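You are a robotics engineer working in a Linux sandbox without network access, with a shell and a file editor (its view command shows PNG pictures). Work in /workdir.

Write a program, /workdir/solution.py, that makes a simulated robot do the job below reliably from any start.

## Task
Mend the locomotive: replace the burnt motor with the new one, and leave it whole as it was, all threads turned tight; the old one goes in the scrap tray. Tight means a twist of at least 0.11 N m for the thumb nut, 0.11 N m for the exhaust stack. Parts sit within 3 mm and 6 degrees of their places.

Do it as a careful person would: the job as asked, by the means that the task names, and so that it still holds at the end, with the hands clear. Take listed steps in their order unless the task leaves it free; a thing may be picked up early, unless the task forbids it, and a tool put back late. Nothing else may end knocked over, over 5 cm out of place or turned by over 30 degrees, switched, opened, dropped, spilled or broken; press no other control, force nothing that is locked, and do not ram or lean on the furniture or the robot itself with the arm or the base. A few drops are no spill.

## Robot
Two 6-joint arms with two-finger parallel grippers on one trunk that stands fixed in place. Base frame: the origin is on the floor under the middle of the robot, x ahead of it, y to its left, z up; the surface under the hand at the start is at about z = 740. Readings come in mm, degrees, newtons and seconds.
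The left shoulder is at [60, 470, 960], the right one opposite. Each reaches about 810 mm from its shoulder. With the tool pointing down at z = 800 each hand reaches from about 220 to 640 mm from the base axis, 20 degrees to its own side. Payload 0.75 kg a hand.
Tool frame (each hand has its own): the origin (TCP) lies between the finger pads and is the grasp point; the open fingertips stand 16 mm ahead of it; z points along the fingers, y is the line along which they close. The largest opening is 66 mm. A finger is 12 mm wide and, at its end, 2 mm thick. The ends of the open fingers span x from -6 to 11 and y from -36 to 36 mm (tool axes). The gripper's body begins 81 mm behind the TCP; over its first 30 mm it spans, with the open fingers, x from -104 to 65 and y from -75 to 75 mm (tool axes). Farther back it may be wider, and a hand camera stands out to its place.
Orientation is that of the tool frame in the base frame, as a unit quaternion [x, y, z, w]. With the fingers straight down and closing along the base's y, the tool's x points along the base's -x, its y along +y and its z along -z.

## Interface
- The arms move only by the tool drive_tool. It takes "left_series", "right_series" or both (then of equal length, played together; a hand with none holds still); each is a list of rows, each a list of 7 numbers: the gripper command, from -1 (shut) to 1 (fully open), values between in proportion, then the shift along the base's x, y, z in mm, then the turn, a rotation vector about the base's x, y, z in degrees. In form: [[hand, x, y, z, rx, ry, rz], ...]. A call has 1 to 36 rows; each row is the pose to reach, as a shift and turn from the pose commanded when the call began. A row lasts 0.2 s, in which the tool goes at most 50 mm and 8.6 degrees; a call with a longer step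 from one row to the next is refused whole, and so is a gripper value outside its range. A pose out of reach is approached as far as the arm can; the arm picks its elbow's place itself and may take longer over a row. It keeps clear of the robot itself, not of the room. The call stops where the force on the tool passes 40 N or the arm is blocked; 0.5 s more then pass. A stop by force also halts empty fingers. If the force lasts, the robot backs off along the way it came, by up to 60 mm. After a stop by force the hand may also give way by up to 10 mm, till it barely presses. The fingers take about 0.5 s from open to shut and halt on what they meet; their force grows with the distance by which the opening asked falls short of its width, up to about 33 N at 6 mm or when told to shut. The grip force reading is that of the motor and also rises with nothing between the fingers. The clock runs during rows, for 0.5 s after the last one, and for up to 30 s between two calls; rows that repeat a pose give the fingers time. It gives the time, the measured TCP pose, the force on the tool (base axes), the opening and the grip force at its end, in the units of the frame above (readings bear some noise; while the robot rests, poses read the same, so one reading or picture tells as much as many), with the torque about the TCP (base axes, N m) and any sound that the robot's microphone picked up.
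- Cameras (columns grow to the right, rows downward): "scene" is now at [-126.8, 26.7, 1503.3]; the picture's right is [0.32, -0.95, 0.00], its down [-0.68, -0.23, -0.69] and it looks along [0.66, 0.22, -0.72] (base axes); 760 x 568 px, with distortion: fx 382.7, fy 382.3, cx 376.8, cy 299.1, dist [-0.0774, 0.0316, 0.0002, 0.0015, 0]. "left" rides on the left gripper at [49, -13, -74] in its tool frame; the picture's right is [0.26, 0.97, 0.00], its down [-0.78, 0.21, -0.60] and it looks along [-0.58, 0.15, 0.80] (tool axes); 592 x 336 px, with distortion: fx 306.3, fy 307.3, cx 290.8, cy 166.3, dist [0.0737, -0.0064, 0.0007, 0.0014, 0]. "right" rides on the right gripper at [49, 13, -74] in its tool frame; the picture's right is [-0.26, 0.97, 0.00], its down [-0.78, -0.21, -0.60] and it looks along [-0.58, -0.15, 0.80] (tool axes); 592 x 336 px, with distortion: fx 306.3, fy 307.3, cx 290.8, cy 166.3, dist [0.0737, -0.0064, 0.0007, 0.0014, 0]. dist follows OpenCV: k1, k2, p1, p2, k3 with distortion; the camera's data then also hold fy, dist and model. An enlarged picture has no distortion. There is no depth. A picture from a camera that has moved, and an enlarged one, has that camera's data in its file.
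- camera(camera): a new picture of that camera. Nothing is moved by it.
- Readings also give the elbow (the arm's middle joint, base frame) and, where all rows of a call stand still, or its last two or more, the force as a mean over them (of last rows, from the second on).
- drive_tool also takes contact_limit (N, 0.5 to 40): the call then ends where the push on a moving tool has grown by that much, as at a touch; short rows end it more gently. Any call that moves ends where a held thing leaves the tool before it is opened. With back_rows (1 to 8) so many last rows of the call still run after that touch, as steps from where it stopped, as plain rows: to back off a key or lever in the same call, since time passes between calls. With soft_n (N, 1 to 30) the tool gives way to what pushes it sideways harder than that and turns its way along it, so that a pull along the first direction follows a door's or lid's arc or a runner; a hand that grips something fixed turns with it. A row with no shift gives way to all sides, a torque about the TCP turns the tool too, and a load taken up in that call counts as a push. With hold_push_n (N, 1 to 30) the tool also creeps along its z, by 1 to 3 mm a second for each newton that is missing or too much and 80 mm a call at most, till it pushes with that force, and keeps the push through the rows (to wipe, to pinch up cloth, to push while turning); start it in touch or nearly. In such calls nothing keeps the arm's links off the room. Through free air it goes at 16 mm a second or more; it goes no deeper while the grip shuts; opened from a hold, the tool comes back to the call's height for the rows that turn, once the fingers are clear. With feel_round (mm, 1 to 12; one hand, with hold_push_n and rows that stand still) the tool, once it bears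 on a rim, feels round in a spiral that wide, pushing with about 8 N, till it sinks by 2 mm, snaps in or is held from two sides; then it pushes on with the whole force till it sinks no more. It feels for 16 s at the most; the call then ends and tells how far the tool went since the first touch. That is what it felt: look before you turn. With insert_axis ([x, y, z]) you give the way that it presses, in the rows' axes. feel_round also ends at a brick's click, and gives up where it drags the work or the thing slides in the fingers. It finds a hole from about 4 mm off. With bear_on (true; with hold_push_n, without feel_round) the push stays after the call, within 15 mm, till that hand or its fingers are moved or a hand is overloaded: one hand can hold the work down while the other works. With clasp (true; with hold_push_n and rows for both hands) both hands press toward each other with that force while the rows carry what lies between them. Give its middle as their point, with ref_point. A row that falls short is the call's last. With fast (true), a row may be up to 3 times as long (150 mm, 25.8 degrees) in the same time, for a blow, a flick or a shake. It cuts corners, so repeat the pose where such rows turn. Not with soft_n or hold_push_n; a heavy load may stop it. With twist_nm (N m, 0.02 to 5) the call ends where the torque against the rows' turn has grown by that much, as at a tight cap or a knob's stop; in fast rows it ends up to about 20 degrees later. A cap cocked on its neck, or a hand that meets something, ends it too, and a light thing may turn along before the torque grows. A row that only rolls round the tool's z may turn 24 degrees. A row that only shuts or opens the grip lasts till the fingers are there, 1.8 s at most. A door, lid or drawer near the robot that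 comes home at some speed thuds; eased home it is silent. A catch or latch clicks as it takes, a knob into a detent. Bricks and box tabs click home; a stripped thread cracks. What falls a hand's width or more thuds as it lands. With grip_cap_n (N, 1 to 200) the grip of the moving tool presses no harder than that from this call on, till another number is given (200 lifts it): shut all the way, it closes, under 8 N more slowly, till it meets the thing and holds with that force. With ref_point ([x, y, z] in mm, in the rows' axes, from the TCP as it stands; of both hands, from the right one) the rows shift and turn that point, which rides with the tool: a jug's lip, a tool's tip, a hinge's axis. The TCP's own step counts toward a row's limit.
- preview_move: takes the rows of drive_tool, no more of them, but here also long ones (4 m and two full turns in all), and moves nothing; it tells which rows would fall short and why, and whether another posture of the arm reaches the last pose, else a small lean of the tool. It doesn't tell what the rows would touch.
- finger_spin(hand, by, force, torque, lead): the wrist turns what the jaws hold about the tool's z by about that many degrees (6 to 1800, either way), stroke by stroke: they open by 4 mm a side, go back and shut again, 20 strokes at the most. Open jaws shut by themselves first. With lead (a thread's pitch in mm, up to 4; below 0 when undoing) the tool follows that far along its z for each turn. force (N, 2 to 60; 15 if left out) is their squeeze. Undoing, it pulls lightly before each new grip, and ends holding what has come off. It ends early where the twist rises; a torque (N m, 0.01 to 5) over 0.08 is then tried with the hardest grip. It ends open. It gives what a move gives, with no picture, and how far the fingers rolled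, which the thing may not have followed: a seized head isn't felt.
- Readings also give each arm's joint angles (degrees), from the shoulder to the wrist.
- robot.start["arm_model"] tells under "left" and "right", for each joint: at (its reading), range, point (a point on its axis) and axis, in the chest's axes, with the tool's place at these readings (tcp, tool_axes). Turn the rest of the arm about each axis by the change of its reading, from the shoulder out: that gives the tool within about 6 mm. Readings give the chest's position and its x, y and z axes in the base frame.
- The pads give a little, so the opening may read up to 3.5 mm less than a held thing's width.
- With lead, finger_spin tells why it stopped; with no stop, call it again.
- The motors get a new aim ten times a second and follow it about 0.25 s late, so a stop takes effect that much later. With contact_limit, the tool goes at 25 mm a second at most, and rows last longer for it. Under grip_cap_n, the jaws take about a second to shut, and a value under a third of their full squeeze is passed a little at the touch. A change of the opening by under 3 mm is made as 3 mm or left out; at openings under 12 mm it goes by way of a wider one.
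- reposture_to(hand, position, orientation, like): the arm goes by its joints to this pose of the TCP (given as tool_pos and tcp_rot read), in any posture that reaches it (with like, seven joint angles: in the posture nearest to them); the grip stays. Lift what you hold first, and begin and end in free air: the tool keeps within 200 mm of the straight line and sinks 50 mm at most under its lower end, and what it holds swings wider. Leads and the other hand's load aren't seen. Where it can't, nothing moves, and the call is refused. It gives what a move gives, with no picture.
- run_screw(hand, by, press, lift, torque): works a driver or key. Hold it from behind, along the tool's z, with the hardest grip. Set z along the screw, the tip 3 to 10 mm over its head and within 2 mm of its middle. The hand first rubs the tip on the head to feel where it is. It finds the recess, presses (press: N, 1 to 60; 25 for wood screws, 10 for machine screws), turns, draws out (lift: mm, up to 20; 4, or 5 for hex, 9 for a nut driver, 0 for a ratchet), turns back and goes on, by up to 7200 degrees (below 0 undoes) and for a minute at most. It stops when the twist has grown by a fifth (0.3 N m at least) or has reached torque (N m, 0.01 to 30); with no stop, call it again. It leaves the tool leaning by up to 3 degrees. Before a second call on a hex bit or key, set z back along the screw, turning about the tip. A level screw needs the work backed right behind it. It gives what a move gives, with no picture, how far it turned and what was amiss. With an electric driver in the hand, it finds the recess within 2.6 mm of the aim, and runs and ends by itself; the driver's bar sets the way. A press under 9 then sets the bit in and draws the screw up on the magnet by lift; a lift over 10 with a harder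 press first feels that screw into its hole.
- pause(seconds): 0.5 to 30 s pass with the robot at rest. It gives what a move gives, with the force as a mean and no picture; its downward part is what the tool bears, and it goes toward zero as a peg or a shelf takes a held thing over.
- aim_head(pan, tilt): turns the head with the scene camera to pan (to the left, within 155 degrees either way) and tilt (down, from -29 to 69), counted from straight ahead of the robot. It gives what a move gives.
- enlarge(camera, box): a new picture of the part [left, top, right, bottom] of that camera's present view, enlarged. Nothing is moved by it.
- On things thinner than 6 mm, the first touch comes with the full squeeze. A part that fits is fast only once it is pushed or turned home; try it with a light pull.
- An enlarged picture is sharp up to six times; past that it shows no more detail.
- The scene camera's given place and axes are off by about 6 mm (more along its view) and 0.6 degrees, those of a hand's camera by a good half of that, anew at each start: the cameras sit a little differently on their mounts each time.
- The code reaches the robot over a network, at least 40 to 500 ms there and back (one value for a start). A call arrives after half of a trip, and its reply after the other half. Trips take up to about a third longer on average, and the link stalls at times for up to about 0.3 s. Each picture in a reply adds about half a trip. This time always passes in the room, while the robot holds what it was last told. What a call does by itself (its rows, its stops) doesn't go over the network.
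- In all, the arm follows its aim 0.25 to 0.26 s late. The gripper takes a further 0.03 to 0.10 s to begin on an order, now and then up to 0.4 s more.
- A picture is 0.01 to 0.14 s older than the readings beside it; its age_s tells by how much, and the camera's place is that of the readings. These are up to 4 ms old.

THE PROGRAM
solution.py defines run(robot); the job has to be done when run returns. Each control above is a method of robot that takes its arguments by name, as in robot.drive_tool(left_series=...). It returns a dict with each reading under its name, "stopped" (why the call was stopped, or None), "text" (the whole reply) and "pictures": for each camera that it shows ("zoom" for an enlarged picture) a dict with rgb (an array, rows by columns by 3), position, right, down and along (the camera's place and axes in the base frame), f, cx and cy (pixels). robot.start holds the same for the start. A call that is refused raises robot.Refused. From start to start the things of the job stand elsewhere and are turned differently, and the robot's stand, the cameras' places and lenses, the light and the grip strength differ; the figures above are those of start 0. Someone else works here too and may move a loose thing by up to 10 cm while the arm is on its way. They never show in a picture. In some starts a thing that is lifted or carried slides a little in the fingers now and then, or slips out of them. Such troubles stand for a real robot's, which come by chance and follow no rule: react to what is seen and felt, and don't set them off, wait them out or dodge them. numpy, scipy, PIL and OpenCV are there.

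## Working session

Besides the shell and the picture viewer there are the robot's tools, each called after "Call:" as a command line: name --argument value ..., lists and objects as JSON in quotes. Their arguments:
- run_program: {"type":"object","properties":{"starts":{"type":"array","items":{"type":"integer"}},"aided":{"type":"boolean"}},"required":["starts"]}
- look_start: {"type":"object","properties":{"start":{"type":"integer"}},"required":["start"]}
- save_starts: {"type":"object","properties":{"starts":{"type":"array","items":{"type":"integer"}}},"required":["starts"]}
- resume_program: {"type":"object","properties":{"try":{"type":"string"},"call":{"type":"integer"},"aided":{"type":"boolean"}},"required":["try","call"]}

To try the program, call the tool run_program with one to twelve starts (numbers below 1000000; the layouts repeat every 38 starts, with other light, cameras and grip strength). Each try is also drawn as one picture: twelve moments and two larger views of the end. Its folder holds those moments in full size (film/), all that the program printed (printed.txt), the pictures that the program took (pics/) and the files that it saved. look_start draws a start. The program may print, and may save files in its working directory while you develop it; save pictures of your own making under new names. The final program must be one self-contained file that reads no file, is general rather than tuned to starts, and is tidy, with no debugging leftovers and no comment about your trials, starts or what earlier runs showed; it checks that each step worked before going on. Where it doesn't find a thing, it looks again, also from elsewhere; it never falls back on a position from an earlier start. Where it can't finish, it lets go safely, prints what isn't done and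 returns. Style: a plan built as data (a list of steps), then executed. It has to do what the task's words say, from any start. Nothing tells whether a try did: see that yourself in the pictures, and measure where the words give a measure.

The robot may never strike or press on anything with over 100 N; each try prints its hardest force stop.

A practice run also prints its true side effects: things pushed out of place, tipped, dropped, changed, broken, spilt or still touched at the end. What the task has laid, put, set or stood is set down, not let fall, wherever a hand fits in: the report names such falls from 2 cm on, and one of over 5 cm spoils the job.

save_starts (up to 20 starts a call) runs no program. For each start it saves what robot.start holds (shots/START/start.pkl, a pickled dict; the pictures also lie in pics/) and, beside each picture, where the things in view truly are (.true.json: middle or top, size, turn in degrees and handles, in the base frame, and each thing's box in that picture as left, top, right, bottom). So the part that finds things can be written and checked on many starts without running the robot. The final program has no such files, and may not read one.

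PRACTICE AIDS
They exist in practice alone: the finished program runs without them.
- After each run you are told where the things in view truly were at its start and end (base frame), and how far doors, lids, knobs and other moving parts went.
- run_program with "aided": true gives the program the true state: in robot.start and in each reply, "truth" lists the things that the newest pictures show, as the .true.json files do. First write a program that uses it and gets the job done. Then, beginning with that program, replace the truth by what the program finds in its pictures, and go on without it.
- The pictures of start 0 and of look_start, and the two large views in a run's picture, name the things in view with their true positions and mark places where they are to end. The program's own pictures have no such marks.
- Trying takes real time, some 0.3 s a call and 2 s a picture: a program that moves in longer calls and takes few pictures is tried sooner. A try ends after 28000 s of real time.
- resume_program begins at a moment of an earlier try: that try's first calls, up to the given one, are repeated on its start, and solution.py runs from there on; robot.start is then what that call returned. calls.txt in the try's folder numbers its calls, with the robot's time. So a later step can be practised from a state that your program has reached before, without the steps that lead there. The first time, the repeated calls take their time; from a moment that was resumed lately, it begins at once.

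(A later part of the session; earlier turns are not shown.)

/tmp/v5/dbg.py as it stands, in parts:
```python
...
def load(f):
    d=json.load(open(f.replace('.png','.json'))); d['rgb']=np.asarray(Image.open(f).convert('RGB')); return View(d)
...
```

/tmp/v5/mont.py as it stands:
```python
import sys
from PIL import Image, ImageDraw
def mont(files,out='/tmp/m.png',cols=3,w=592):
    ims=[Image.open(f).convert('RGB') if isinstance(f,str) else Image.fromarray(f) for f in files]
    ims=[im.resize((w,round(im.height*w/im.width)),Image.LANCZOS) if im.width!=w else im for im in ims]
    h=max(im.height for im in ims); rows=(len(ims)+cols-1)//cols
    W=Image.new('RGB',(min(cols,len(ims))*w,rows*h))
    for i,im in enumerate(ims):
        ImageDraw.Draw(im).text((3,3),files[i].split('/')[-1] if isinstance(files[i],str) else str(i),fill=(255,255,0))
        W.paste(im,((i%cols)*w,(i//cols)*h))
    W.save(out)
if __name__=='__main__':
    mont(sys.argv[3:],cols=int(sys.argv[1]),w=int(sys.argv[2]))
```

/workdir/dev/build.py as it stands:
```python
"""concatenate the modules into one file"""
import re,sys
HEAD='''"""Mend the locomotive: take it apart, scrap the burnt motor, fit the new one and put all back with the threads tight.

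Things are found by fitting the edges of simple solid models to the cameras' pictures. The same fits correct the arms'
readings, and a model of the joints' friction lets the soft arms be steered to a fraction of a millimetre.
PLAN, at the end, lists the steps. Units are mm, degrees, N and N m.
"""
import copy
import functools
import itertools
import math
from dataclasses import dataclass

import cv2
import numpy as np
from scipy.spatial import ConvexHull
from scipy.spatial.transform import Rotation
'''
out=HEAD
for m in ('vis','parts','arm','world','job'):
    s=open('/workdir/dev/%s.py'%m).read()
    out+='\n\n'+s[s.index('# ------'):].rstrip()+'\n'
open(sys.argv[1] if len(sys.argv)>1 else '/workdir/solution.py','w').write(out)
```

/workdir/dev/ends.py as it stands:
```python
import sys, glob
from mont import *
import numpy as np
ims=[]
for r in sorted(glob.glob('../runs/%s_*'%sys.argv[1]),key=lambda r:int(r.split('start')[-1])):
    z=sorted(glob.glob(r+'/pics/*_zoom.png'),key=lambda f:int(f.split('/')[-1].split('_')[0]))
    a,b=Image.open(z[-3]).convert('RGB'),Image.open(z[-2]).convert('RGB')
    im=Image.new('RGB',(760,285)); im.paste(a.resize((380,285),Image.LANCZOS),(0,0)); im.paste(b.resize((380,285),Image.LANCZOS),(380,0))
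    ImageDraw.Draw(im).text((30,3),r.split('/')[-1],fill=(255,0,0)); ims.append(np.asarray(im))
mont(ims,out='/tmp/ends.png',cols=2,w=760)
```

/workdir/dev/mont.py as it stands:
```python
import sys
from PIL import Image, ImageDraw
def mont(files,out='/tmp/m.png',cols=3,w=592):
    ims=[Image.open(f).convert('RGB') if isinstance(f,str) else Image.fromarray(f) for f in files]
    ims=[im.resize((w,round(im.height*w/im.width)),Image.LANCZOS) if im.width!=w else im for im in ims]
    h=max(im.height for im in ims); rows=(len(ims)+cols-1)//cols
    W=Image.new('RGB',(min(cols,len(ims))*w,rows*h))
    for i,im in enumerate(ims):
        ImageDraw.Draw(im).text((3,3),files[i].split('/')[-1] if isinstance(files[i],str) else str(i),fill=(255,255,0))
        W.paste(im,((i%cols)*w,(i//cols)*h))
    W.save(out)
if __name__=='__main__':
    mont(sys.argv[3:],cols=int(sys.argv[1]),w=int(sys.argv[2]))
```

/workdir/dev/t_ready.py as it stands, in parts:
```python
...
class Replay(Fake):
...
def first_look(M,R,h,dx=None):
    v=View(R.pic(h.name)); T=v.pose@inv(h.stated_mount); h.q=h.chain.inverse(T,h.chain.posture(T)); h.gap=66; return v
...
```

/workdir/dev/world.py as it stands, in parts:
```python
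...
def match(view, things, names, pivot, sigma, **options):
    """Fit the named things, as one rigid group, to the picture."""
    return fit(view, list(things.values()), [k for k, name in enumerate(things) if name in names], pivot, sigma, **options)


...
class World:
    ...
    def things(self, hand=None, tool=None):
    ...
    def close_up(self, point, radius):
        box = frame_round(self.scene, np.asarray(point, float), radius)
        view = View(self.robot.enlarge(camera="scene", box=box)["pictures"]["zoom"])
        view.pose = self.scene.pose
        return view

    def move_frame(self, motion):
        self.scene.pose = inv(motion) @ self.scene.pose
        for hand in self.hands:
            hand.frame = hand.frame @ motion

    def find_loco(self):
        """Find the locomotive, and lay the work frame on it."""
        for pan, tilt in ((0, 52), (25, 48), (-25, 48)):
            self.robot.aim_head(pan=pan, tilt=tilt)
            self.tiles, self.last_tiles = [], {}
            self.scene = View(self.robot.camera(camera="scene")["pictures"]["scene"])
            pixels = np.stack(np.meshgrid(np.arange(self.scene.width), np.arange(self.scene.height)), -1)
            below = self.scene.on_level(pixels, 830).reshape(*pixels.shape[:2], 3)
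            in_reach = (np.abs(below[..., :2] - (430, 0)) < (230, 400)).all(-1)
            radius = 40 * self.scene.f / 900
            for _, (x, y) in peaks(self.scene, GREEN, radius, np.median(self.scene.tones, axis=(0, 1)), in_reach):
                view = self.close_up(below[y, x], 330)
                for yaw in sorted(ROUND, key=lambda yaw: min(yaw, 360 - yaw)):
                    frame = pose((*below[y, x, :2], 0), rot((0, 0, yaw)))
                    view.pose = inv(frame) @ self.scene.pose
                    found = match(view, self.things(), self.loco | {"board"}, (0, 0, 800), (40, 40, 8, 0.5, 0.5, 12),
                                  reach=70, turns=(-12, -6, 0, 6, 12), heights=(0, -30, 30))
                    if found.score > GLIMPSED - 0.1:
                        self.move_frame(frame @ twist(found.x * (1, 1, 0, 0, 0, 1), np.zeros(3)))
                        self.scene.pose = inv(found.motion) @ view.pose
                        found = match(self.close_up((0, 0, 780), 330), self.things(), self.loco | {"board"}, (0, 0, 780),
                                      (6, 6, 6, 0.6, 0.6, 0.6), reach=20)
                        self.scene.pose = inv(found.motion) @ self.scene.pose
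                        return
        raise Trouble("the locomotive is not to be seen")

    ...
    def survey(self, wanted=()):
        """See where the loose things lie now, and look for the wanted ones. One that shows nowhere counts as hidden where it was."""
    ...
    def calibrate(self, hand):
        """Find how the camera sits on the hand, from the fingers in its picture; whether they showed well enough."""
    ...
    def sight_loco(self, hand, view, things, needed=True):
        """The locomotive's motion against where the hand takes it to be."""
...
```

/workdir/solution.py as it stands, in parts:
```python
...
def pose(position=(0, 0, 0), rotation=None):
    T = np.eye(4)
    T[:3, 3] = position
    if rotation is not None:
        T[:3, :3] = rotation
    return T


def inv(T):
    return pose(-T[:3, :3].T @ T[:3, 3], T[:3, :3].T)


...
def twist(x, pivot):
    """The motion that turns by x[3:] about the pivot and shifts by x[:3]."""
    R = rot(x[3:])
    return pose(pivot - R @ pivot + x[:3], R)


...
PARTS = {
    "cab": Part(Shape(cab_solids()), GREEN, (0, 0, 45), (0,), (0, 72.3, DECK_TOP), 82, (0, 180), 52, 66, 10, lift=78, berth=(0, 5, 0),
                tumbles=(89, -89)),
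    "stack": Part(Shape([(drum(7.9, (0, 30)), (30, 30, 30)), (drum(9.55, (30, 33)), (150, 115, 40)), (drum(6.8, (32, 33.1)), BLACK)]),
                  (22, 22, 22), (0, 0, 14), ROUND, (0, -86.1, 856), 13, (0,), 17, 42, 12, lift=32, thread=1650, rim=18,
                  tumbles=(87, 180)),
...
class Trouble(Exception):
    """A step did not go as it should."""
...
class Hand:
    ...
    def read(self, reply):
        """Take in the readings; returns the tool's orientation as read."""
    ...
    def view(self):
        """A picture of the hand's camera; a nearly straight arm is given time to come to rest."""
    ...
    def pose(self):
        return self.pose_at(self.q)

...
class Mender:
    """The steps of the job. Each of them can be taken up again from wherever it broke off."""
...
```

```bash
cd /workdir; for k in 017 034 053 072 092; do python -c "
import json; d=json.load(open('runs/066_start42/pics/${k}_left.json')); print('$k', d['position'], d['along'])"; done; python dev/mont.py 3 500 runs/066_start42/pics/{017,034,053,072,092}_left.png runs/066_start42/film/11*.png
```

```text
017 [244.0, 147.6, 974.1] [0.5845, 0.1427, -0.7988]
034 [505.9, 186.1, 937.8] [0.5847, 0.1294, -0.8009]
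053 [541.8, 250.4, 900.5] [0.585, 0.1208, -0.802]
072 [554.4, 280.8, 881.6] [0.5854, 0.1152, -0.8025]
092 [559.9, 297.9, 872.3] [0.5873, 0.1042, -0.8027]
```

View /tmp/m.png

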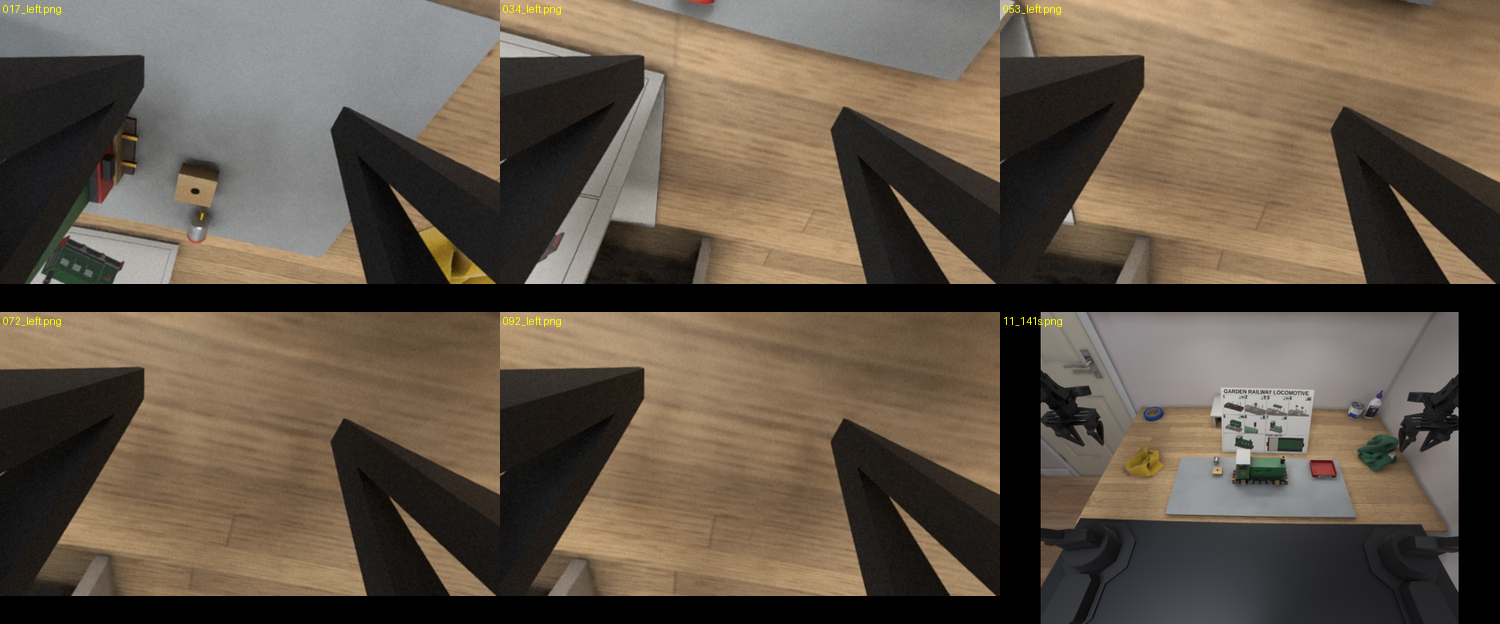

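```bash
cd /workdir/dev; python - <<'EOF'
def rep(a,b,cnt=1):
    global s
    assert s.count(a)==cnt,(a,s.count(a)); s=s.replace(a,b)
s=open('world.py').read()
a=s.index('                        self.move_frame(frame @ twist('); b=s.index('        raise Trouble("the locomotive is not to be seen")')
s=s[:a]+'''                        for hand in self.hands:
                            hand.frame = frame @ twist(found.x * (1, 1, 0, 0, 0, 1), np.zeros(3))
                        self.scene.pose = inv(found.motion) @ view.pose
                        found = match(self.close_up((0, 0, 780), 330), self.things(), self.loco | {"board"}, (0, 0, 780),
                                      (6, 6, 6, 0.6, 0.6, 0.6), reach=20)
                        self.scene.pose = inv(found.motion) @ self.scene.pose
                        return
'''+s[b:]
open('world.py','w').write(s)
EOF
sed -n '/def find_loco/,/def follow_loco/p' world.py
export OMP_NUM_THREADS=1; python - <<'EOF'
exec(open('t_ready.py').read().split('k=int(sys.argv[1])')[0])
for run in ('066_start42','066_start41','062_start33'):
    R=Replay('../runs/'+run); M=Mender(R); w=M.world
    for k in range(2):
        R.k={}; w.find_loco(); w.survey(PARTS); print(run,[h.frame[:3,3].round(1) for h in M.hands],{n:w.at[n][:3,3].round() for n in ('new motor','tray') if n in w.at})
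    for h in M.hands[:1]:
        v=first_look(M,R,h); h.view=lambda: v; ok=w.calibrate(h); v=first_look(M,R,h) if '42' not in run else v
        if '42' not in run: v.pose=h.pose@h.mount; F=w.sight_loco(h,v,w.things(h)); print('  ',ok,F.x.round(1),'%.2f'%F.score)
        else: print('  ',ok,(h.mount-h.stated_mount)[:3,3].round(1))
EOF
cd ..; python dev/build.py; awk 'length>140' solution.py; python -c "import solution; print(len(solution.PLAN))"; for m in vis parts arm world job; do cp dev/$m.py dev/${m}_v11.py; done; cp solution.py dev/solution_v11.py; diff dev/solution_v10.py solution.py; head -20 solution.py
```

```text
    def find_loco(self):
        """Find the locomotive, and lay the work frame on it."""
        for pan, tilt in ((0, 52), (25, 48), (-25, 48)):
            self.robot.aim_head(pan=pan, tilt=tilt)
            self.tiles, self.last_tiles = [], {}
            self.scene = View(self.robot.camera(camera="scene")["pictures"]["scene"])
            pixels = np.stack(np.meshgrid(np.arange(self.scene.width), np.arange(self.scene.height)), -1)
            below = self.scene.on_level(pixels, 830).reshape(*pixels.shape[:2], 3)
            in_reach = (np.abs(below[..., :2] - (430, 0)) < (230, 400)).all(-1)
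            radius = 40 * self.scene.f / 900
            for _, (x, y) in peaks(self.scene, GREEN, radius, np.median(self.scene.tones, axis=(0, 1)), in_reach):
                view = self.close_up(below[y, x], 330)
                for yaw in sorted(ROUND, key=lambda yaw: min(yaw, 360 - yaw)):
                    frame = pose((*below[y, x, :2], 0), rot((0, 0, yaw)))
                    view.pose = inv(frame) @ self.scene.pose
                    found = match(view, self.things(), self.loco | {"board"}, (0, 0, 800), (40, 40, 8, 0.5, 0.5, 12),
                                  reach=70, turns=(-12, -6, 0, 6, 12), heights=(0, -30, 30))
                    if found.score > GLIMPSED - 0.1:
                        for hand in self.hands:
                            hand.frame = frame @ twist(found.x * (1, 1, 0, 0, 0, 1), np.zeros(3))
                        self.scene.pose = inv(found.motion) @ view.pose
                        found = match(self.close_up((0, 0, 780), 330), self.things(), self.loco | {"board"}, (0, 0, 780),
                                      (6, 6, 6, 0.6, 0.6, 0.6), reach=20)
                        self.scene.pose = inv(found.motion) @ self.scene.pose
                        return
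        raise Trouble("the locomotive is not to be seen")

    def follow_loco(self, view):
066_start42 [array([437.2, -53.1,  -0. ]), array([437.2, -53.1,  -0. ])] {'new motor': array([ 61., 203., 764.]), 'tray': array([  49., -290.,  752.])}
066_start42 [array([437.2, -53.1,  -0. ]), array([437.2, -53.1,  -0. ])] {'new motor': array([ 61., 203., 764.]), 'tray': array([  49., -290.,  752.])}
   True [-5.8  2.5 11.7]
066_start41 [array([475.2, -44.4,  -0. ]), array([475.2, -44.4,  -0. ])] {'new motor': array([ 71., 217., 752.]), 'tray': array([  49., -290.,  752.])}
066_start41 [array([475.2, -44.4,  -0. ]), array([475.2, -44.4,  -0. ])] {'new motor': array([ 71., 217., 752.]), 'tray': array([  49., -290.,  752.])}
   True [ 7.2 -1.9 -0.8 -1.1  0.7  3.4] 0.45
062_start33 [array([482.1, -39.6,  -0. ]), array([482.1, -39.6,  -0. ])] {'new motor': array([-13., 257., 752.]), 'tray': array([  49., -290.,  752.])}
062_start33 [array([482.1, -39.6,  -0. ]), array([482.1, -39.6,  -0. ])] {'new motor': array([-13., 257., 752.]), 'tray': array([  49., -290.,  752.])}
   True [ 1.8 -5.4 -0.9 -0.7  1.4  1.2] 0.51
15
998c998
<                                   reach=70, turns=(-12, -6, 0, 6, 12))
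---
>                                   reach=70, turns=(-12, -6, 0, 6, 12), heights=(0, -30, 30))
1000c1000,1002
<                         self.move_frame(frame @ twist(found.x * (1, 1, 0, 0, 0, 1), np.zeros(3)))
---
>                         for hand in self.hands:
>                             hand.frame = frame @ twist(found.x * (1, 1, 0, 0, 0, 1), np.zeros(3))
>                         self.scene.pose = inv(found.motion) @ view.pose
1159c1161
<         """Find how the camera sits on the hand, from the fingers in its picture."""
---
>         """Find how the camera sits on the hand, from the fingers in its picture; whether they showed well enough."""
1163,1165c1165
<         found = match(view, things, set(FINGERS), (0, 0, 0), (3, 3, 3, 0.3, 0.3, 0.3), reach=30)
<         if found.score < 0.7:
<             raise Trouble(f"the {hand.name} camera does not show its fingers")
---
>         found = match(view, things, set(FINGERS), (0, 0, 0), (5, 5, 5, 0.3, 0.3, 0.3), reach=60, heights=range(-24, 25, 6))
1166a1167
>         return found.score > 0.7
1552a1554,1562
>     def calibrate(self, hand):
>         """Learn how a hand's camera sits, at the first place where the fingers stand out against the table."""
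>         hand.set_gap(OPEN_GAP)
>         for look in ((-150, 210, 900, 0), (-150, 280, 900, 0), (-170, 330, 930, -30)):
>             self.go_to_look(hand, *look)
>             if self.world.calibrate(hand):
>                 return
>         raise Trouble(f"the {hand.name} camera does not show its fingers")
> 
1793,1795c1803
<             hand.set_gap(OPEN_GAP)
<             self.go_to_look(hand, -150, 210, 900, 0)
<             self.world.calibrate(hand)
---
>             self.calibrate(hand)
"""Mend the locomotive: take it apart, scrap the burnt motor, fit the new one and put all back with the threads tight.

Things are found by fitting the edges of simple solid models to the cameras' pictures. The same fits correct the arms'
readings, and a model of the joints' friction lets the soft arms be steered to a fraction of a millimetre.
PLAN, at the end, lists the steps. Units are mm, degrees, N and N m.
"""
import copy
import functools
import itertools
import math
from dataclasses import dataclass

import cv2
import numpy as np
from scipy.spatial import ConvexHull
from scipy.spatial.transform import Rotation


# ---------------------------------------------------------------- poses
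```

Call:
run_program --starts '[42,114,43,44,45,51,52,54,56,70,72]'

```text
start 42: the program ran to its end; ended at 1829 s after 1320 calls; force stops 0; side effects: none; picture: runs/067_start42/film.png
truly, at the start (base frame, mm): new motor middle [519.0, 159.0, 764.0], turned -90.0 degrees; engine bonnet middle [435.0, -73.0, 825.0], turned -90.0 degrees; locomotive cab middle [435.0, 23.0, 846.0], turned -90.0 degrees; exhaust stack middle [435.0, -131.0, 872.0], turned -90.0 degrees; scrap tray top [485.0, -335.0, 756.0], turned 90.0 degrees; locomotive chassis middle [435.0, -45.0, 814.0], turned -90.0 degrees; locomotive project board middle [400.0, -45.0, 760.0], turned -90.0 degrees; scrap tray middle [485.0, -335.0, 763.0], turned -90.0 degrees; locomotive leaflet middle [692.0, -72.0, 873.0], turned -91.0 degrees
truly, at the end (base frame, mm): engine bonnet middle [436.0, -73.0, 825.0], turned -90.0 degrees; locomotive cab middle [436.0, 22.0, 846.0], turned -90.0 degrees; exhaust stack middle [435.0, -131.0, 872.0], turned 58.0 degrees; burnt motor middle [486.0, -333.0, 778.0], turned -120.0 degrees; scrap tray top [485.0, -335.0, 756.0], turned 90.0 degrees; duster middle [530.0, 513.0, 757.0], its own corners [[550.0, 525.0, 741.0], [598.0, 583.0, 741.0], [525.0, 565.0, 743.0], [504.0, 410.0, 742.0]], 33% lying open; scrap tray middle [485.0, -335.0, 763.0], turned -90.0 degrees; green t-shirt middle [601.0, -647.0, 776.0], its own corners (two of the hem, then the upper outer ends) [[681.0, -650.0, 743.0], [606.0, -669.0, 741.0], [583.0, -547.0, 741.0], [661.0, -718.0, 743.0]], the middle of its top edge [508.0, -593.0, 742.0], 17% lying open
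The front nut took a twist of 0.30 N m.
The rear nut took a twist of 0.23 N m.
The stack took a twist of 0.29 N m.
The motor is replaced and the locomotive is whole again.

start 114: the program ran to its end; ended at 1757 s after 1252 calls; force stops 0; side effects: none; picture: runs/067_start114/film.png
truly, at the start (base frame, mm): new motor middle [433.0, 360.0, 774.0], turned -34.0 degrees; engine bonnet middle [435.0, 77.0, 825.0], turned -90.0 degrees; locomotive cab middle [435.0, 173.0, 846.0], turned -90.0 degrees; exhaust stack middle [435.0, 19.0, 872.0], turned -90.0 degrees; scrap tray top [485.0, -185.0, 756.0], turned 90.0 degrees; locomotive chassis middle [435.0, 105.0, 814.0], turned -90.0 degrees; scrap tray middle [485.0, -185.0, 763.0], turned -90.0 degrees; locomotive project board middle [400.0, 105.0, 760.0], turned -90.0 degrees; locomotive leaflet middle [705.0, 75.0, 873.0], turned -89.0 degrees
truly, at the end (base frame, mm): engine bonnet middle [435.0, 76.0, 825.0], turned -90.0 degrees; locomotive cab middle [436.0, 173.0, 846.0], turned -90.0 degrees; exhaust stack middle [434.0, 19.0, 872.0], turned -149.0 degrees; burnt motor middle [484.0, -182.0, 778.0], turned -120.0 degrees; scrap tray top [485.0, -185.0, 756.0], turned 90.0 degrees; duster middle [530.0, 663.0, 757.0], its own corners [[550.0, 675.0, 741.0], [598.0, 733.0, 741.0], [525.0, 715.0, 743.0], [504.0, 560.0, 742.0]], 33% lying open; green t-shirt middle [601.0, -497.0, 776.0], its own corners (two of the hem, then the upper outer ends) [[681.0, -500.0, 743.0], [606.0, -519.0, 741.0], [583.0, -397.0, 741.0], [661.0, -568.0, 743.0]], the middle of its top edge [508.0, -443.0, 742.0], 17% lying open
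Trouble with the front nut: the front nut is not where it was.
The front nut took a twist of 0.34 N m.
The rear nut took a twist of 0.22 N m.
The stack took a twist of 0.23 N m.
The motor is replaced and the locomotive is whole again.

start 43: the program ran to its end; ended at 1768 s after 1349 calls; force stops 0; side effects: none; picture: runs/067_start43/film.png
truly, at the start (base frame, mm): new motor middle [355.0, 214.0, 774.0], turned -90.0 degrees; engine bonnet middle [385.0, -73.0, 825.0], turned -90.0 degrees; locomotive cab middle [385.0, 23.0, 846.0], turned -90.0 degrees; exhaust stack middle [385.0, -131.0, 872.0], turned -90.0 degrees; scrap tray top [435.0, -335.0, 756.0], turned 90.0 degrees; locomotive chassis middle [385.0, -45.0, 814.0], turned -90.0 degrees; locomotive project board middle [350.0, -45.0, 760.0], turned -90.0 degrees; locomotive leaflet middle [662.0, -25.0, 873.0], turned -91.0 degrees; scrap tray middle [435.0, -335.0, 763.0], turned -90.0 degrees
truly, at the end (base frame, mm): engine bonnet middle [386.0, -72.0, 825.0], turned -90.0 degrees; locomotive cab middle [386.0, 23.0, 846.0], turned -90.0 degrees; exhaust stack middle [386.0, -130.0, 872.0], turned 26.0 degrees; burnt motor middle [438.0, -333.0, 778.0], turned -120.0 degrees; scrap tray top [435.0, -335.0, 756.0], turned 90.0 degrees; duster middle [480.0, 513.0, 757.0], its own corners [[500.0, 525.0, 741.0], [548.0, 583.0, 741.0], [475.0, 565.0, 743.0], [454.0, 411.0, 742.0]], 33% lying open; scrap tray middle [435.0, -335.0, 763.0], turned -90.0 degrees; green t-shirt middle [552.0, -646.0, 776.0], its own corners (two of the hem, then the upper outer ends) [[631.0, -650.0, 743.0], [556.0, -669.0, 741.0], [533.0, -547.0, 741.0], [611.0, -718.0, 743.0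]], the middle of its top edge [458.0, -593.0, 742.0], 17% lying open
The front nut took a twist of 0.26 N m.
The rear nut took a twist of 0.25 N m.
The stack took a twist of 0.19 N m.
The motor is replaced and the locomotive is whole again.

start 44: the program ran to its end; ended at 1789 s after 1253 calls; force stops 0; side effects: none; picture: runs/067_start44/film.png
truly, at the start (base frame, mm): new motor middle [425.0, 259.0, 774.0], turned 100.0 degrees; engine bonnet middle [435.0, -23.0, 825.0], turned -90.0 degrees; locomotive cab middle [435.0, 73.0, 846.0], turned -90.0 degrees; exhaust stack middle [435.0, -81.0, 872.0], turned -90.0 degrees; scrap tray top [485.0, -285.0, 756.0], turned 90.0 degrees; locomotive chassis middle [435.0, 5.0, 814.0], turned -90.0 degrees; locomotive project board middle [400.0, 5.0, 760.0], turned -90.0 degrees; scrap tray middle [485.0, -285.0, 763.0], turned -90.0 degrees; locomotive leaflet middle [716.0, 4.0, 873.0], turned -90.0 degrees
truly, at the end (base frame, mm): engine bonnet middle [435.0, -22.0, 825.0], turned -90.0 degrees; locomotive cab middle [435.0, 73.0, 846.0], turned -90.0 degrees; exhaust stack middle [435.0, -80.0, 872.0], turned 44.0 degrees; burnt motor middle [487.0, -286.0, 778.0], turned 30.0 degrees; scrap tray top [485.0, -285.0, 756.0], turned 90.0 degrees; duster middle [530.0, 563.0, 757.0], its own corners [[550.0, 575.0, 741.0], [598.0, 633.0, 741.0], [525.0, 615.0, 743.0], [504.0, 460.0, 742.0]], 33% lying open; scrap tray middle [485.0, -285.0, 763.0], turned -90.0 degrees; green t-shirt middle [601.0, -597.0, 776.0], its own corners (two of the hem, then the upper outer ends) [[681.0, -600.0, 743.0], [606.0, -619.0, 741.0], [583.0, -497.0, 741.0], [661.0, -668.0, 743.0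]], the middle of its top edge [508.0, -543.0, 742.0], 17% lying open
The front nut took a twist of 0.25 N m.
The rear nut took a twist of 0.22 N m.
The stack took a twist of 0.33 N m.
The motor is replaced and the locomotive is whole again.

start 45: the program ran to its end; ended at 1763 s after 1182 calls; force stops 0; side effects: none; picture: runs/067_start45/film.png
truly, at the start (base frame, mm): new motor middle [508.0, 166.0, 774.0], turned -156.0 degrees; engine bonnet middle [435.0, -123.0, 825.0], turned -90.0 degrees; locomotive cab middle [435.0, -27.0, 846.0], turned -90.0 degrees; exhaust stack middle [435.0, -181.0, 872.0], turned -90.0 degrees; scrap tray top [485.0, -385.0, 756.0], turned 90.0 degrees; locomotive chassis middle [435.0, -95.0, 814.0], turned -90.0 degrees; scrap tray middle [485.0, -385.0, 763.0], turned -90.0 degrees; locomotive project board middle [400.0, -95.0, 760.0], turned -90.0 degrees; locomotive leaflet middle [691.0, -114.0, 873.0], turned -85.0 degrees; green t-shirt middle [601.0, -697.0, 776.0], its own corners (two of the hem, then the upper outer ends) [[681.0, -700.0, 743.0], [606.0, -719.0, 741.0], [583.0, -597.0, 741.0], [661.0, -768.0, 743.0]], the middle of its top edge [508.0, -643.0, 742.0], 17% lying open
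truly, at the end (base frame, mm): new motor middle [435.0, -110.0, 801.0], turned -133.0 degrees; engine bonnet middle [435.0, -124.0, 825.0], turned -91.0 degrees; locomotive cab middle [436.0, -27.0, 846.0], turned -90.0 degrees; thumb nut middle [435.0, -141.0, 840.0], turned 145.0 degrees; exhaust stack middle [434.0, -181.0, 872.0], turned 59.0 degrees; burnt motor middle [483.0, -385.0, 778.0], turned -150.0 degrees; scrap tray top [485.0, -385.0, 756.0], turned 90.0 degrees; scrap tray middle [485.0, -385.0, 763.0], turned -90.0 degrees; duster middle [530.0, 463.0, 757.0], its own corners [[550.0, 475.0, 741.0], [598.0, 533.0, 741.0], [525.0, 515.0, 743.0], [504.0, 360.0, 742.0]], 33% lying open; green t-shirt middle [601.0, -697.0, 776.0], its own corners (two of the hem, then the upper outer ends) [[681.0, -700.0, 743.0], [606.0, -719.0, 741.0], [583.0, -597.0, 741.0], [661.0, -768.0, 743.0]], the middle of its top edge [508.0, -643.0, 742.0], 17% lying open
The front nut took a twist of 0.23 N m.
The rear nut took a twist of 0.16 N m.
The stack took a twist of 0.20 N m.
The motor is replaced and the locomotive is whole again.

start 51: the program ran to its end; ended at 1663 s after 1225 calls; force stops 0; side effects: none; picture: runs/067_start51/film.png
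truly, at the start (base frame, mm): new motor middle [372.0, 261.0, 774.0], turned -70.0 degrees; engine bonnet middle [435.0, 27.0, 825.0], turned -90.0 degrees; locomotive cab middle [435.0, 123.0, 846.0], turned -90.0 degrees; exhaust stack middle [435.0, -31.0, 872.0], turned -90.0 degrees; scrap tray top [485.0, -235.0, 756.0], turned 90.0 degrees; locomotive chassis middle [435.0, 55.0, 814.0], turned -90.0 degrees; locomotive project board middle [400.0, 55.0, 760.0], turned -90.0 degrees; scrap tray middle [485.0, -235.0, 763.0], turned -90.0 degrees; locomotive leaflet middle [687.0, 28.0, 873.0], turned -89.0 degrees
truly, at the end (base frame, mm): engine bonnet middle [435.0, 28.0, 825.0], turned -90.0 degrees; locomotive cab middle [436.0, 123.0, 846.0], turned -90.0 degrees; exhaust stack middle [434.0, -31.0, 872.0], turned -113.0 degrees; burnt motor middle [487.0, -232.0, 778.0], turned -30.0 degrees; scrap tray top [485.0, -235.0, 756.0], turned 90.0 degrees; duster middle [530.0, 613.0, 757.0], its own corners [[550.0, 625.0, 741.0], [598.0, 683.0, 741.0], [525.0, 665.0, 743.0], [504.0, 510.0, 742.0]], 33% lying open; green t-shirt middle [601.0, -547.0, 776.0], its own corners (two of the hem, then the upper outer ends) [[681.0, -550.0, 743.0], [606.0, -569.0, 741.0], [583.0, -447.0, 741.0], [661.0, -618.0, 743.0]], the middle of its top edge [508.0, -493.0, 742.0], 17% lying open; scrap tray middle [485.0, -235.0, 763.0], turned -90.0 degrees
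Trouble with the ballast: the ballast is not where it was.
The front nut took a twist of 0.27 N m.
The rear nut took a twist of 0.25 N m.
The stack took a twist of 0.29 N m.
The motor is replaced and the locomotive is whole again.

start 52: the program ran to its end; ended at 1722 s after 1219 calls; force stops 0; side effects: none; picture: runs/067_start52/film.png
truly, at the start (base frame, mm): new motor middle [361.0, 153.0, 774.0], turned 160.0 degrees; engine bonnet middle [385.0, -123.0, 825.0], turned -90.0 degrees; locomotive cab middle [385.0, -27.0, 846.0], turned -90.0 degrees; exhaust stack middle [385.0, -181.0, 872.0], turned -90.0 degrees; scrap tray top [435.0, -385.0, 756.0], turned 90.0 degrees; locomotive chassis middle [385.0, -95.0, 814.0], turned -90.0 degrees; locomotive project board middle [350.0, -95.0, 760.0], turned -90.0 degrees; locomotive leaflet middle [657.0, -118.0, 873.0], turned -94.0 degrees; scrap tray middle [435.0, -385.0, 763.0], turned -90.0 degrees
truly, at the end (base frame, mm): engine bonnet middle [385.0, -122.0, 825.0], turned -90.0 degrees; locomotive cab middle [386.0, -26.0, 846.0], turned -90.0 degrees; exhaust stack middle [385.0, -180.0, 872.0], turned 76.0 degrees; burnt motor middle [430.0, -385.0, 778.0], turned -119.0 degrees; scrap tray top [435.0, -385.0, 756.0], turned 90.0 degrees; scrap tray middle [435.0, -385.0, 763.0], turned -90.0 degrees; duster middle [480.0, 463.0, 757.0], its own corners [[500.0, 475.0, 741.0], [548.0, 533.0, 741.0], [475.0, 515.0, 743.0], [454.0, 361.0, 742.0]], 33% lying open; green t-shirt middle [552.0, -696.0, 776.0], its own corners (two of the hem, then the upper outer ends) [[631.0, -700.0, 743.0], [556.0, -719.0, 741.0], [533.0, -597.0, 741.0], [611.0, -768.0,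 743.0]], the middle of its top edge [458.0, -643.0, 742.0], 17% lying open
Trouble with the ballast: the ballast is not where it was.
Trouble with the ballast: the ballast is not where it was.
The front nut took a twist of 0.26 N m.
The rear nut took a twist of 0.27 N m.
The stack took a twist of 0.23 N m.
The motor is replaced and the locomotive is whole again.

start 54: the program ran to its end; ended at 1822 s after 1230 calls; force stops 0; side effects: none; picture: runs/067_start54/film.png
truly, at the start (base frame, mm): new motor middle [431.0, 298.0, 774.0], turned -124.0 degrees; engine bonnet middle [385.0, 27.0, 825.0], turned -90.0 degrees; locomotive cab middle [385.0, 123.0, 846.0], turned -90.0 degrees; exhaust stack middle [385.0, -31.0, 872.0], turned -90.0 degrees; scrap tray top [435.0, -235.0, 756.0], turned 90.0 degrees; locomotive chassis middle [385.0, 55.0, 814.0], turned -90.0 degrees; scrap tray middle [435.0, -235.0, 763.0], turned -90.0 degrees; locomotive project board middle [350.0, 55.0, 760.0], turned -90.0 degrees; locomotive leaflet middle [631.0, 67.0, 873.0], turned -91.0 degrees
truly, at the end (base frame, mm): engine bonnet middle [385.0, 27.0, 825.0], turned -90.0 degrees; locomotive cab middle [386.0, 122.0, 846.0], turned -90.0 degrees; exhaust stack middle [385.0, -31.0, 872.0], turned -16.0 degrees; burnt motor middle [435.0, -233.0, 778.0], turned 30.0 degrees; scrap tray top [435.0, -235.0, 756.0], turned 90.0 degrees; green t-shirt middle [551.0, -547.0, 776.0], its own corners (two of the hem, then the upper outer ends) [[631.0, -550.0, 743.0], [556.0, -569.0, 741.0], [533.0, -447.0, 741.0], [611.0, -618.0, 743.0]], the middle of its top edge [458.0, -493.0, 742.0], 17% lying open; duster middle [480.0, 613.0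, 757.0], its own corners [[500.0, 625.0, 741.0], [548.0, 683.0, 741.0], [475.0, 665.0, 743.0], [454.0, 510.0, 742.0]], 33% lying open; scrap tray middle [435.0, -235.0, 763.0], turned -90.0 degrees
The front nut took a twist of 0.36 N m.
The rear nut took a twist of 0.34 N m.
The stack took a twist of 0.24 N m.
The motor is replaced and the locomotive is whole again.

start 56: the program ran to its end; ended at 2071 s after 1252 calls; force stops 0; side effects: none; picture: runs/067_start56/film.png
truly, at the start (base frame, mm): new motor middle [477.0, 183.0, 774.0], turned 17.0 degrees; engine bonnet middle [435.0, -73.0, 825.0], turned -90.0 degrees; locomotive cab middle [435.0, 23.0, 846.0], turned -90.0 degrees; exhaust stack middle [435.0, -131.0, 872.0], turned -90.0 degrees; scrap tray top [485.0, -335.0, 756.0], turned 90.0 degrees; locomotive chassis middle [435.0, -45.0, 814.0], turned -90.0 degrees; locomotive project board middle [400.0, -45.0, 760.0], turned -90.0 degrees; scrap tray middle [485.0, -335.0, 763.0], turned -90.0 degrees
truly, at the end (base frame, mm): engine bonnet middle [435.0, -72.0, 825.0], turned -90.0 degrees; locomotive cab middle [436.0, 23.0, 846.0], turned -90.0 degrees; exhaust stack middle [435.0, -130.0, 872.0], turned 60.0 degrees; burnt motor middle [490.0, -333.0, 778.0], turned -119.0 degrees; scrap tray top [485.0, -335.0, 756.0], turned 90.0 degrees; duster middle [530.0, 513.0, 757.0], its own corners [[550.0, 525.0, 741.0], [598.0, 583.0, 741.0], [525.0, 565.0, 743.0], [504.0, 411.0, 742.0]], 33% lying open; scrap tray middle [485.0, -335.0, 763.0], turned -90.0 degrees; green t-shirt middle [602.0, -646.0, 776.0], its own corners (two of the hem, then the upper outer ends) [[681.0, -650.0, 743.0], [606.0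, -669.0, 741.0], [583.0, -547.0, 741.0], [661.0, -718.0, 743.0]], the middle of its top edge [508.0, -593.0, 742.0], 17% lying open
The front nut took a twist of 0.23 N m.
The rear nut took a twist of 0.22 N m.
The stack took a twist of 0.21 N m.
The motor is replaced and the locomotive is whole again.

start 70: the program ran to its end; ended at 2198 s after 1372 calls; force stops 0; side effects: none; picture: runs/067_start70/film.png
truly, at the start (base frame, mm): new motor middle [450.0, 374.0, 774.0], turned -48.0 degrees; engine bonnet middle [485.0, 77.0, 825.0], turned -90.0 degrees; locomotive cab middle [485.0, 173.0, 846.0], turned -90.0 degrees; exhaust stack middle [485.0, 19.0, 872.0], turned -90.0 degrees; scrap tray top [535.0, -185.0, 756.0], turned 90.0 degrees; locomotive chassis middle [485.0, 105.0, 814.0], turned -90.0 degrees; locomotive project board middle [450.0, 105.0, 760.0], turned -90.0 degrees; scrap tray middle [535.0, -185.0, 763.0], turned -90.0 degrees
truly, at the end (base frame, mm): engine bonnet middle [485.0, 76.0, 825.0], turned -91.0 degrees; locomotive cab middle [486.0, 172.0, 846.0], turned -90.0 degrees; exhaust stack middle [485.0, 18.0, 872.0], turned -155.0 degrees; burnt motor middle [538.0, -181.0, 778.0], turned -121.0 degrees; scrap tray top [535.0, -185.0, 756.0], turned 90.0 degrees; duster middle [580.0, 663.0, 757.0], its own corners [[600.0, 675.0, 741.0], [648.0, 733.0, 741.0], [575.0, 715.0, 743.0], [554.0, 560.0, 742.0]], 33% lying open; green t-shirt middle [651.0, -497.0, 776.0], its own corners (two of the hem, then the upper outer ends) [[731.0, -500.0, 743.0], [656.0, -519.0, 741.0], [633.0, -397.0, 741.0], [711.0, -568.0, 743.0]], the middle of its top edge [558.0, -443.0, 742.0], 17% lying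 open
The front nut took a twist of 0.29 N m.
The rear nut took a twist of 0.22 N m.
The stack took a twist of 0.27 N m.
The motor is replaced and the locomotive is whole again.

start 72: the program ran to its end; ended at 1733 s after 1220 calls; force stops 0; side effects: none; picture: runs/067_start72/film.png
truly, at the start (base frame, mm): new motor middle [562.0, 118.0, 774.0], turned -58.0 degrees; engine bonnet middle [485.0, -123.0, 825.0], turned -90.0 degrees; locomotive cab middle [485.0, -27.0, 846.0], turned -90.0 degrees; exhaust stack middle [485.0, -181.0, 872.0], turned -90.0 degrees; scrap tray top [535.0, -385.0, 756.0], turned 90.0 degrees; locomotive chassis middle [485.0, -95.0, 814.0], turned -90.0 degrees; locomotive project board middle [450.0, -95.0, 760.0], turned -90.0 degrees
truly, at the end (base frame, mm): new motor middle [485.0, -109.0, 801.0], turned 78.0 degrees; engine bonnet middle [485.0, -123.0, 825.0], turned -90.0 degrees; locomotive cab middle [485.0, -28.0, 846.0], turned -91.0 degrees; exhaust stack middle [484.0, -181.0, 872.0], turned 101.0 degrees; burnt motor middle [535.0, -385.0, 778.0], turned -149.0 degrees; scrap tray top [535.0, -385.0, 756.0], turned 90.0 degrees; scrap tray middle [535.0, -385.0, 763.0], turned -90.0 degrees; duster middle [580.0, 463.0, 757.0], its own corners [[600.0, 475.0, 741.0], [648.0, 533.0, 741.0], [575.0, 515.0, 743.0], [554.0, 360.0, 742.0]], 33% lying open
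The front nut took a twist of 0.28 N m.
The rear nut took a twist of 0.21 N m.
The stack took a twist of 0.26 N m.
The motor is replaced and the locomotive is whole again.
```

```bash
cd /workdir; cmp solution.py dev/solution_v11.py && echo same; cd dev; python ends.py 067; ls -la /tmp/ends.png; wc -l ../solution.py
```

```text
same
-rw-r--r-- 1 agent agent 2940371 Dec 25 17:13 /tmp/ends.png
1952 ../solution.py
```

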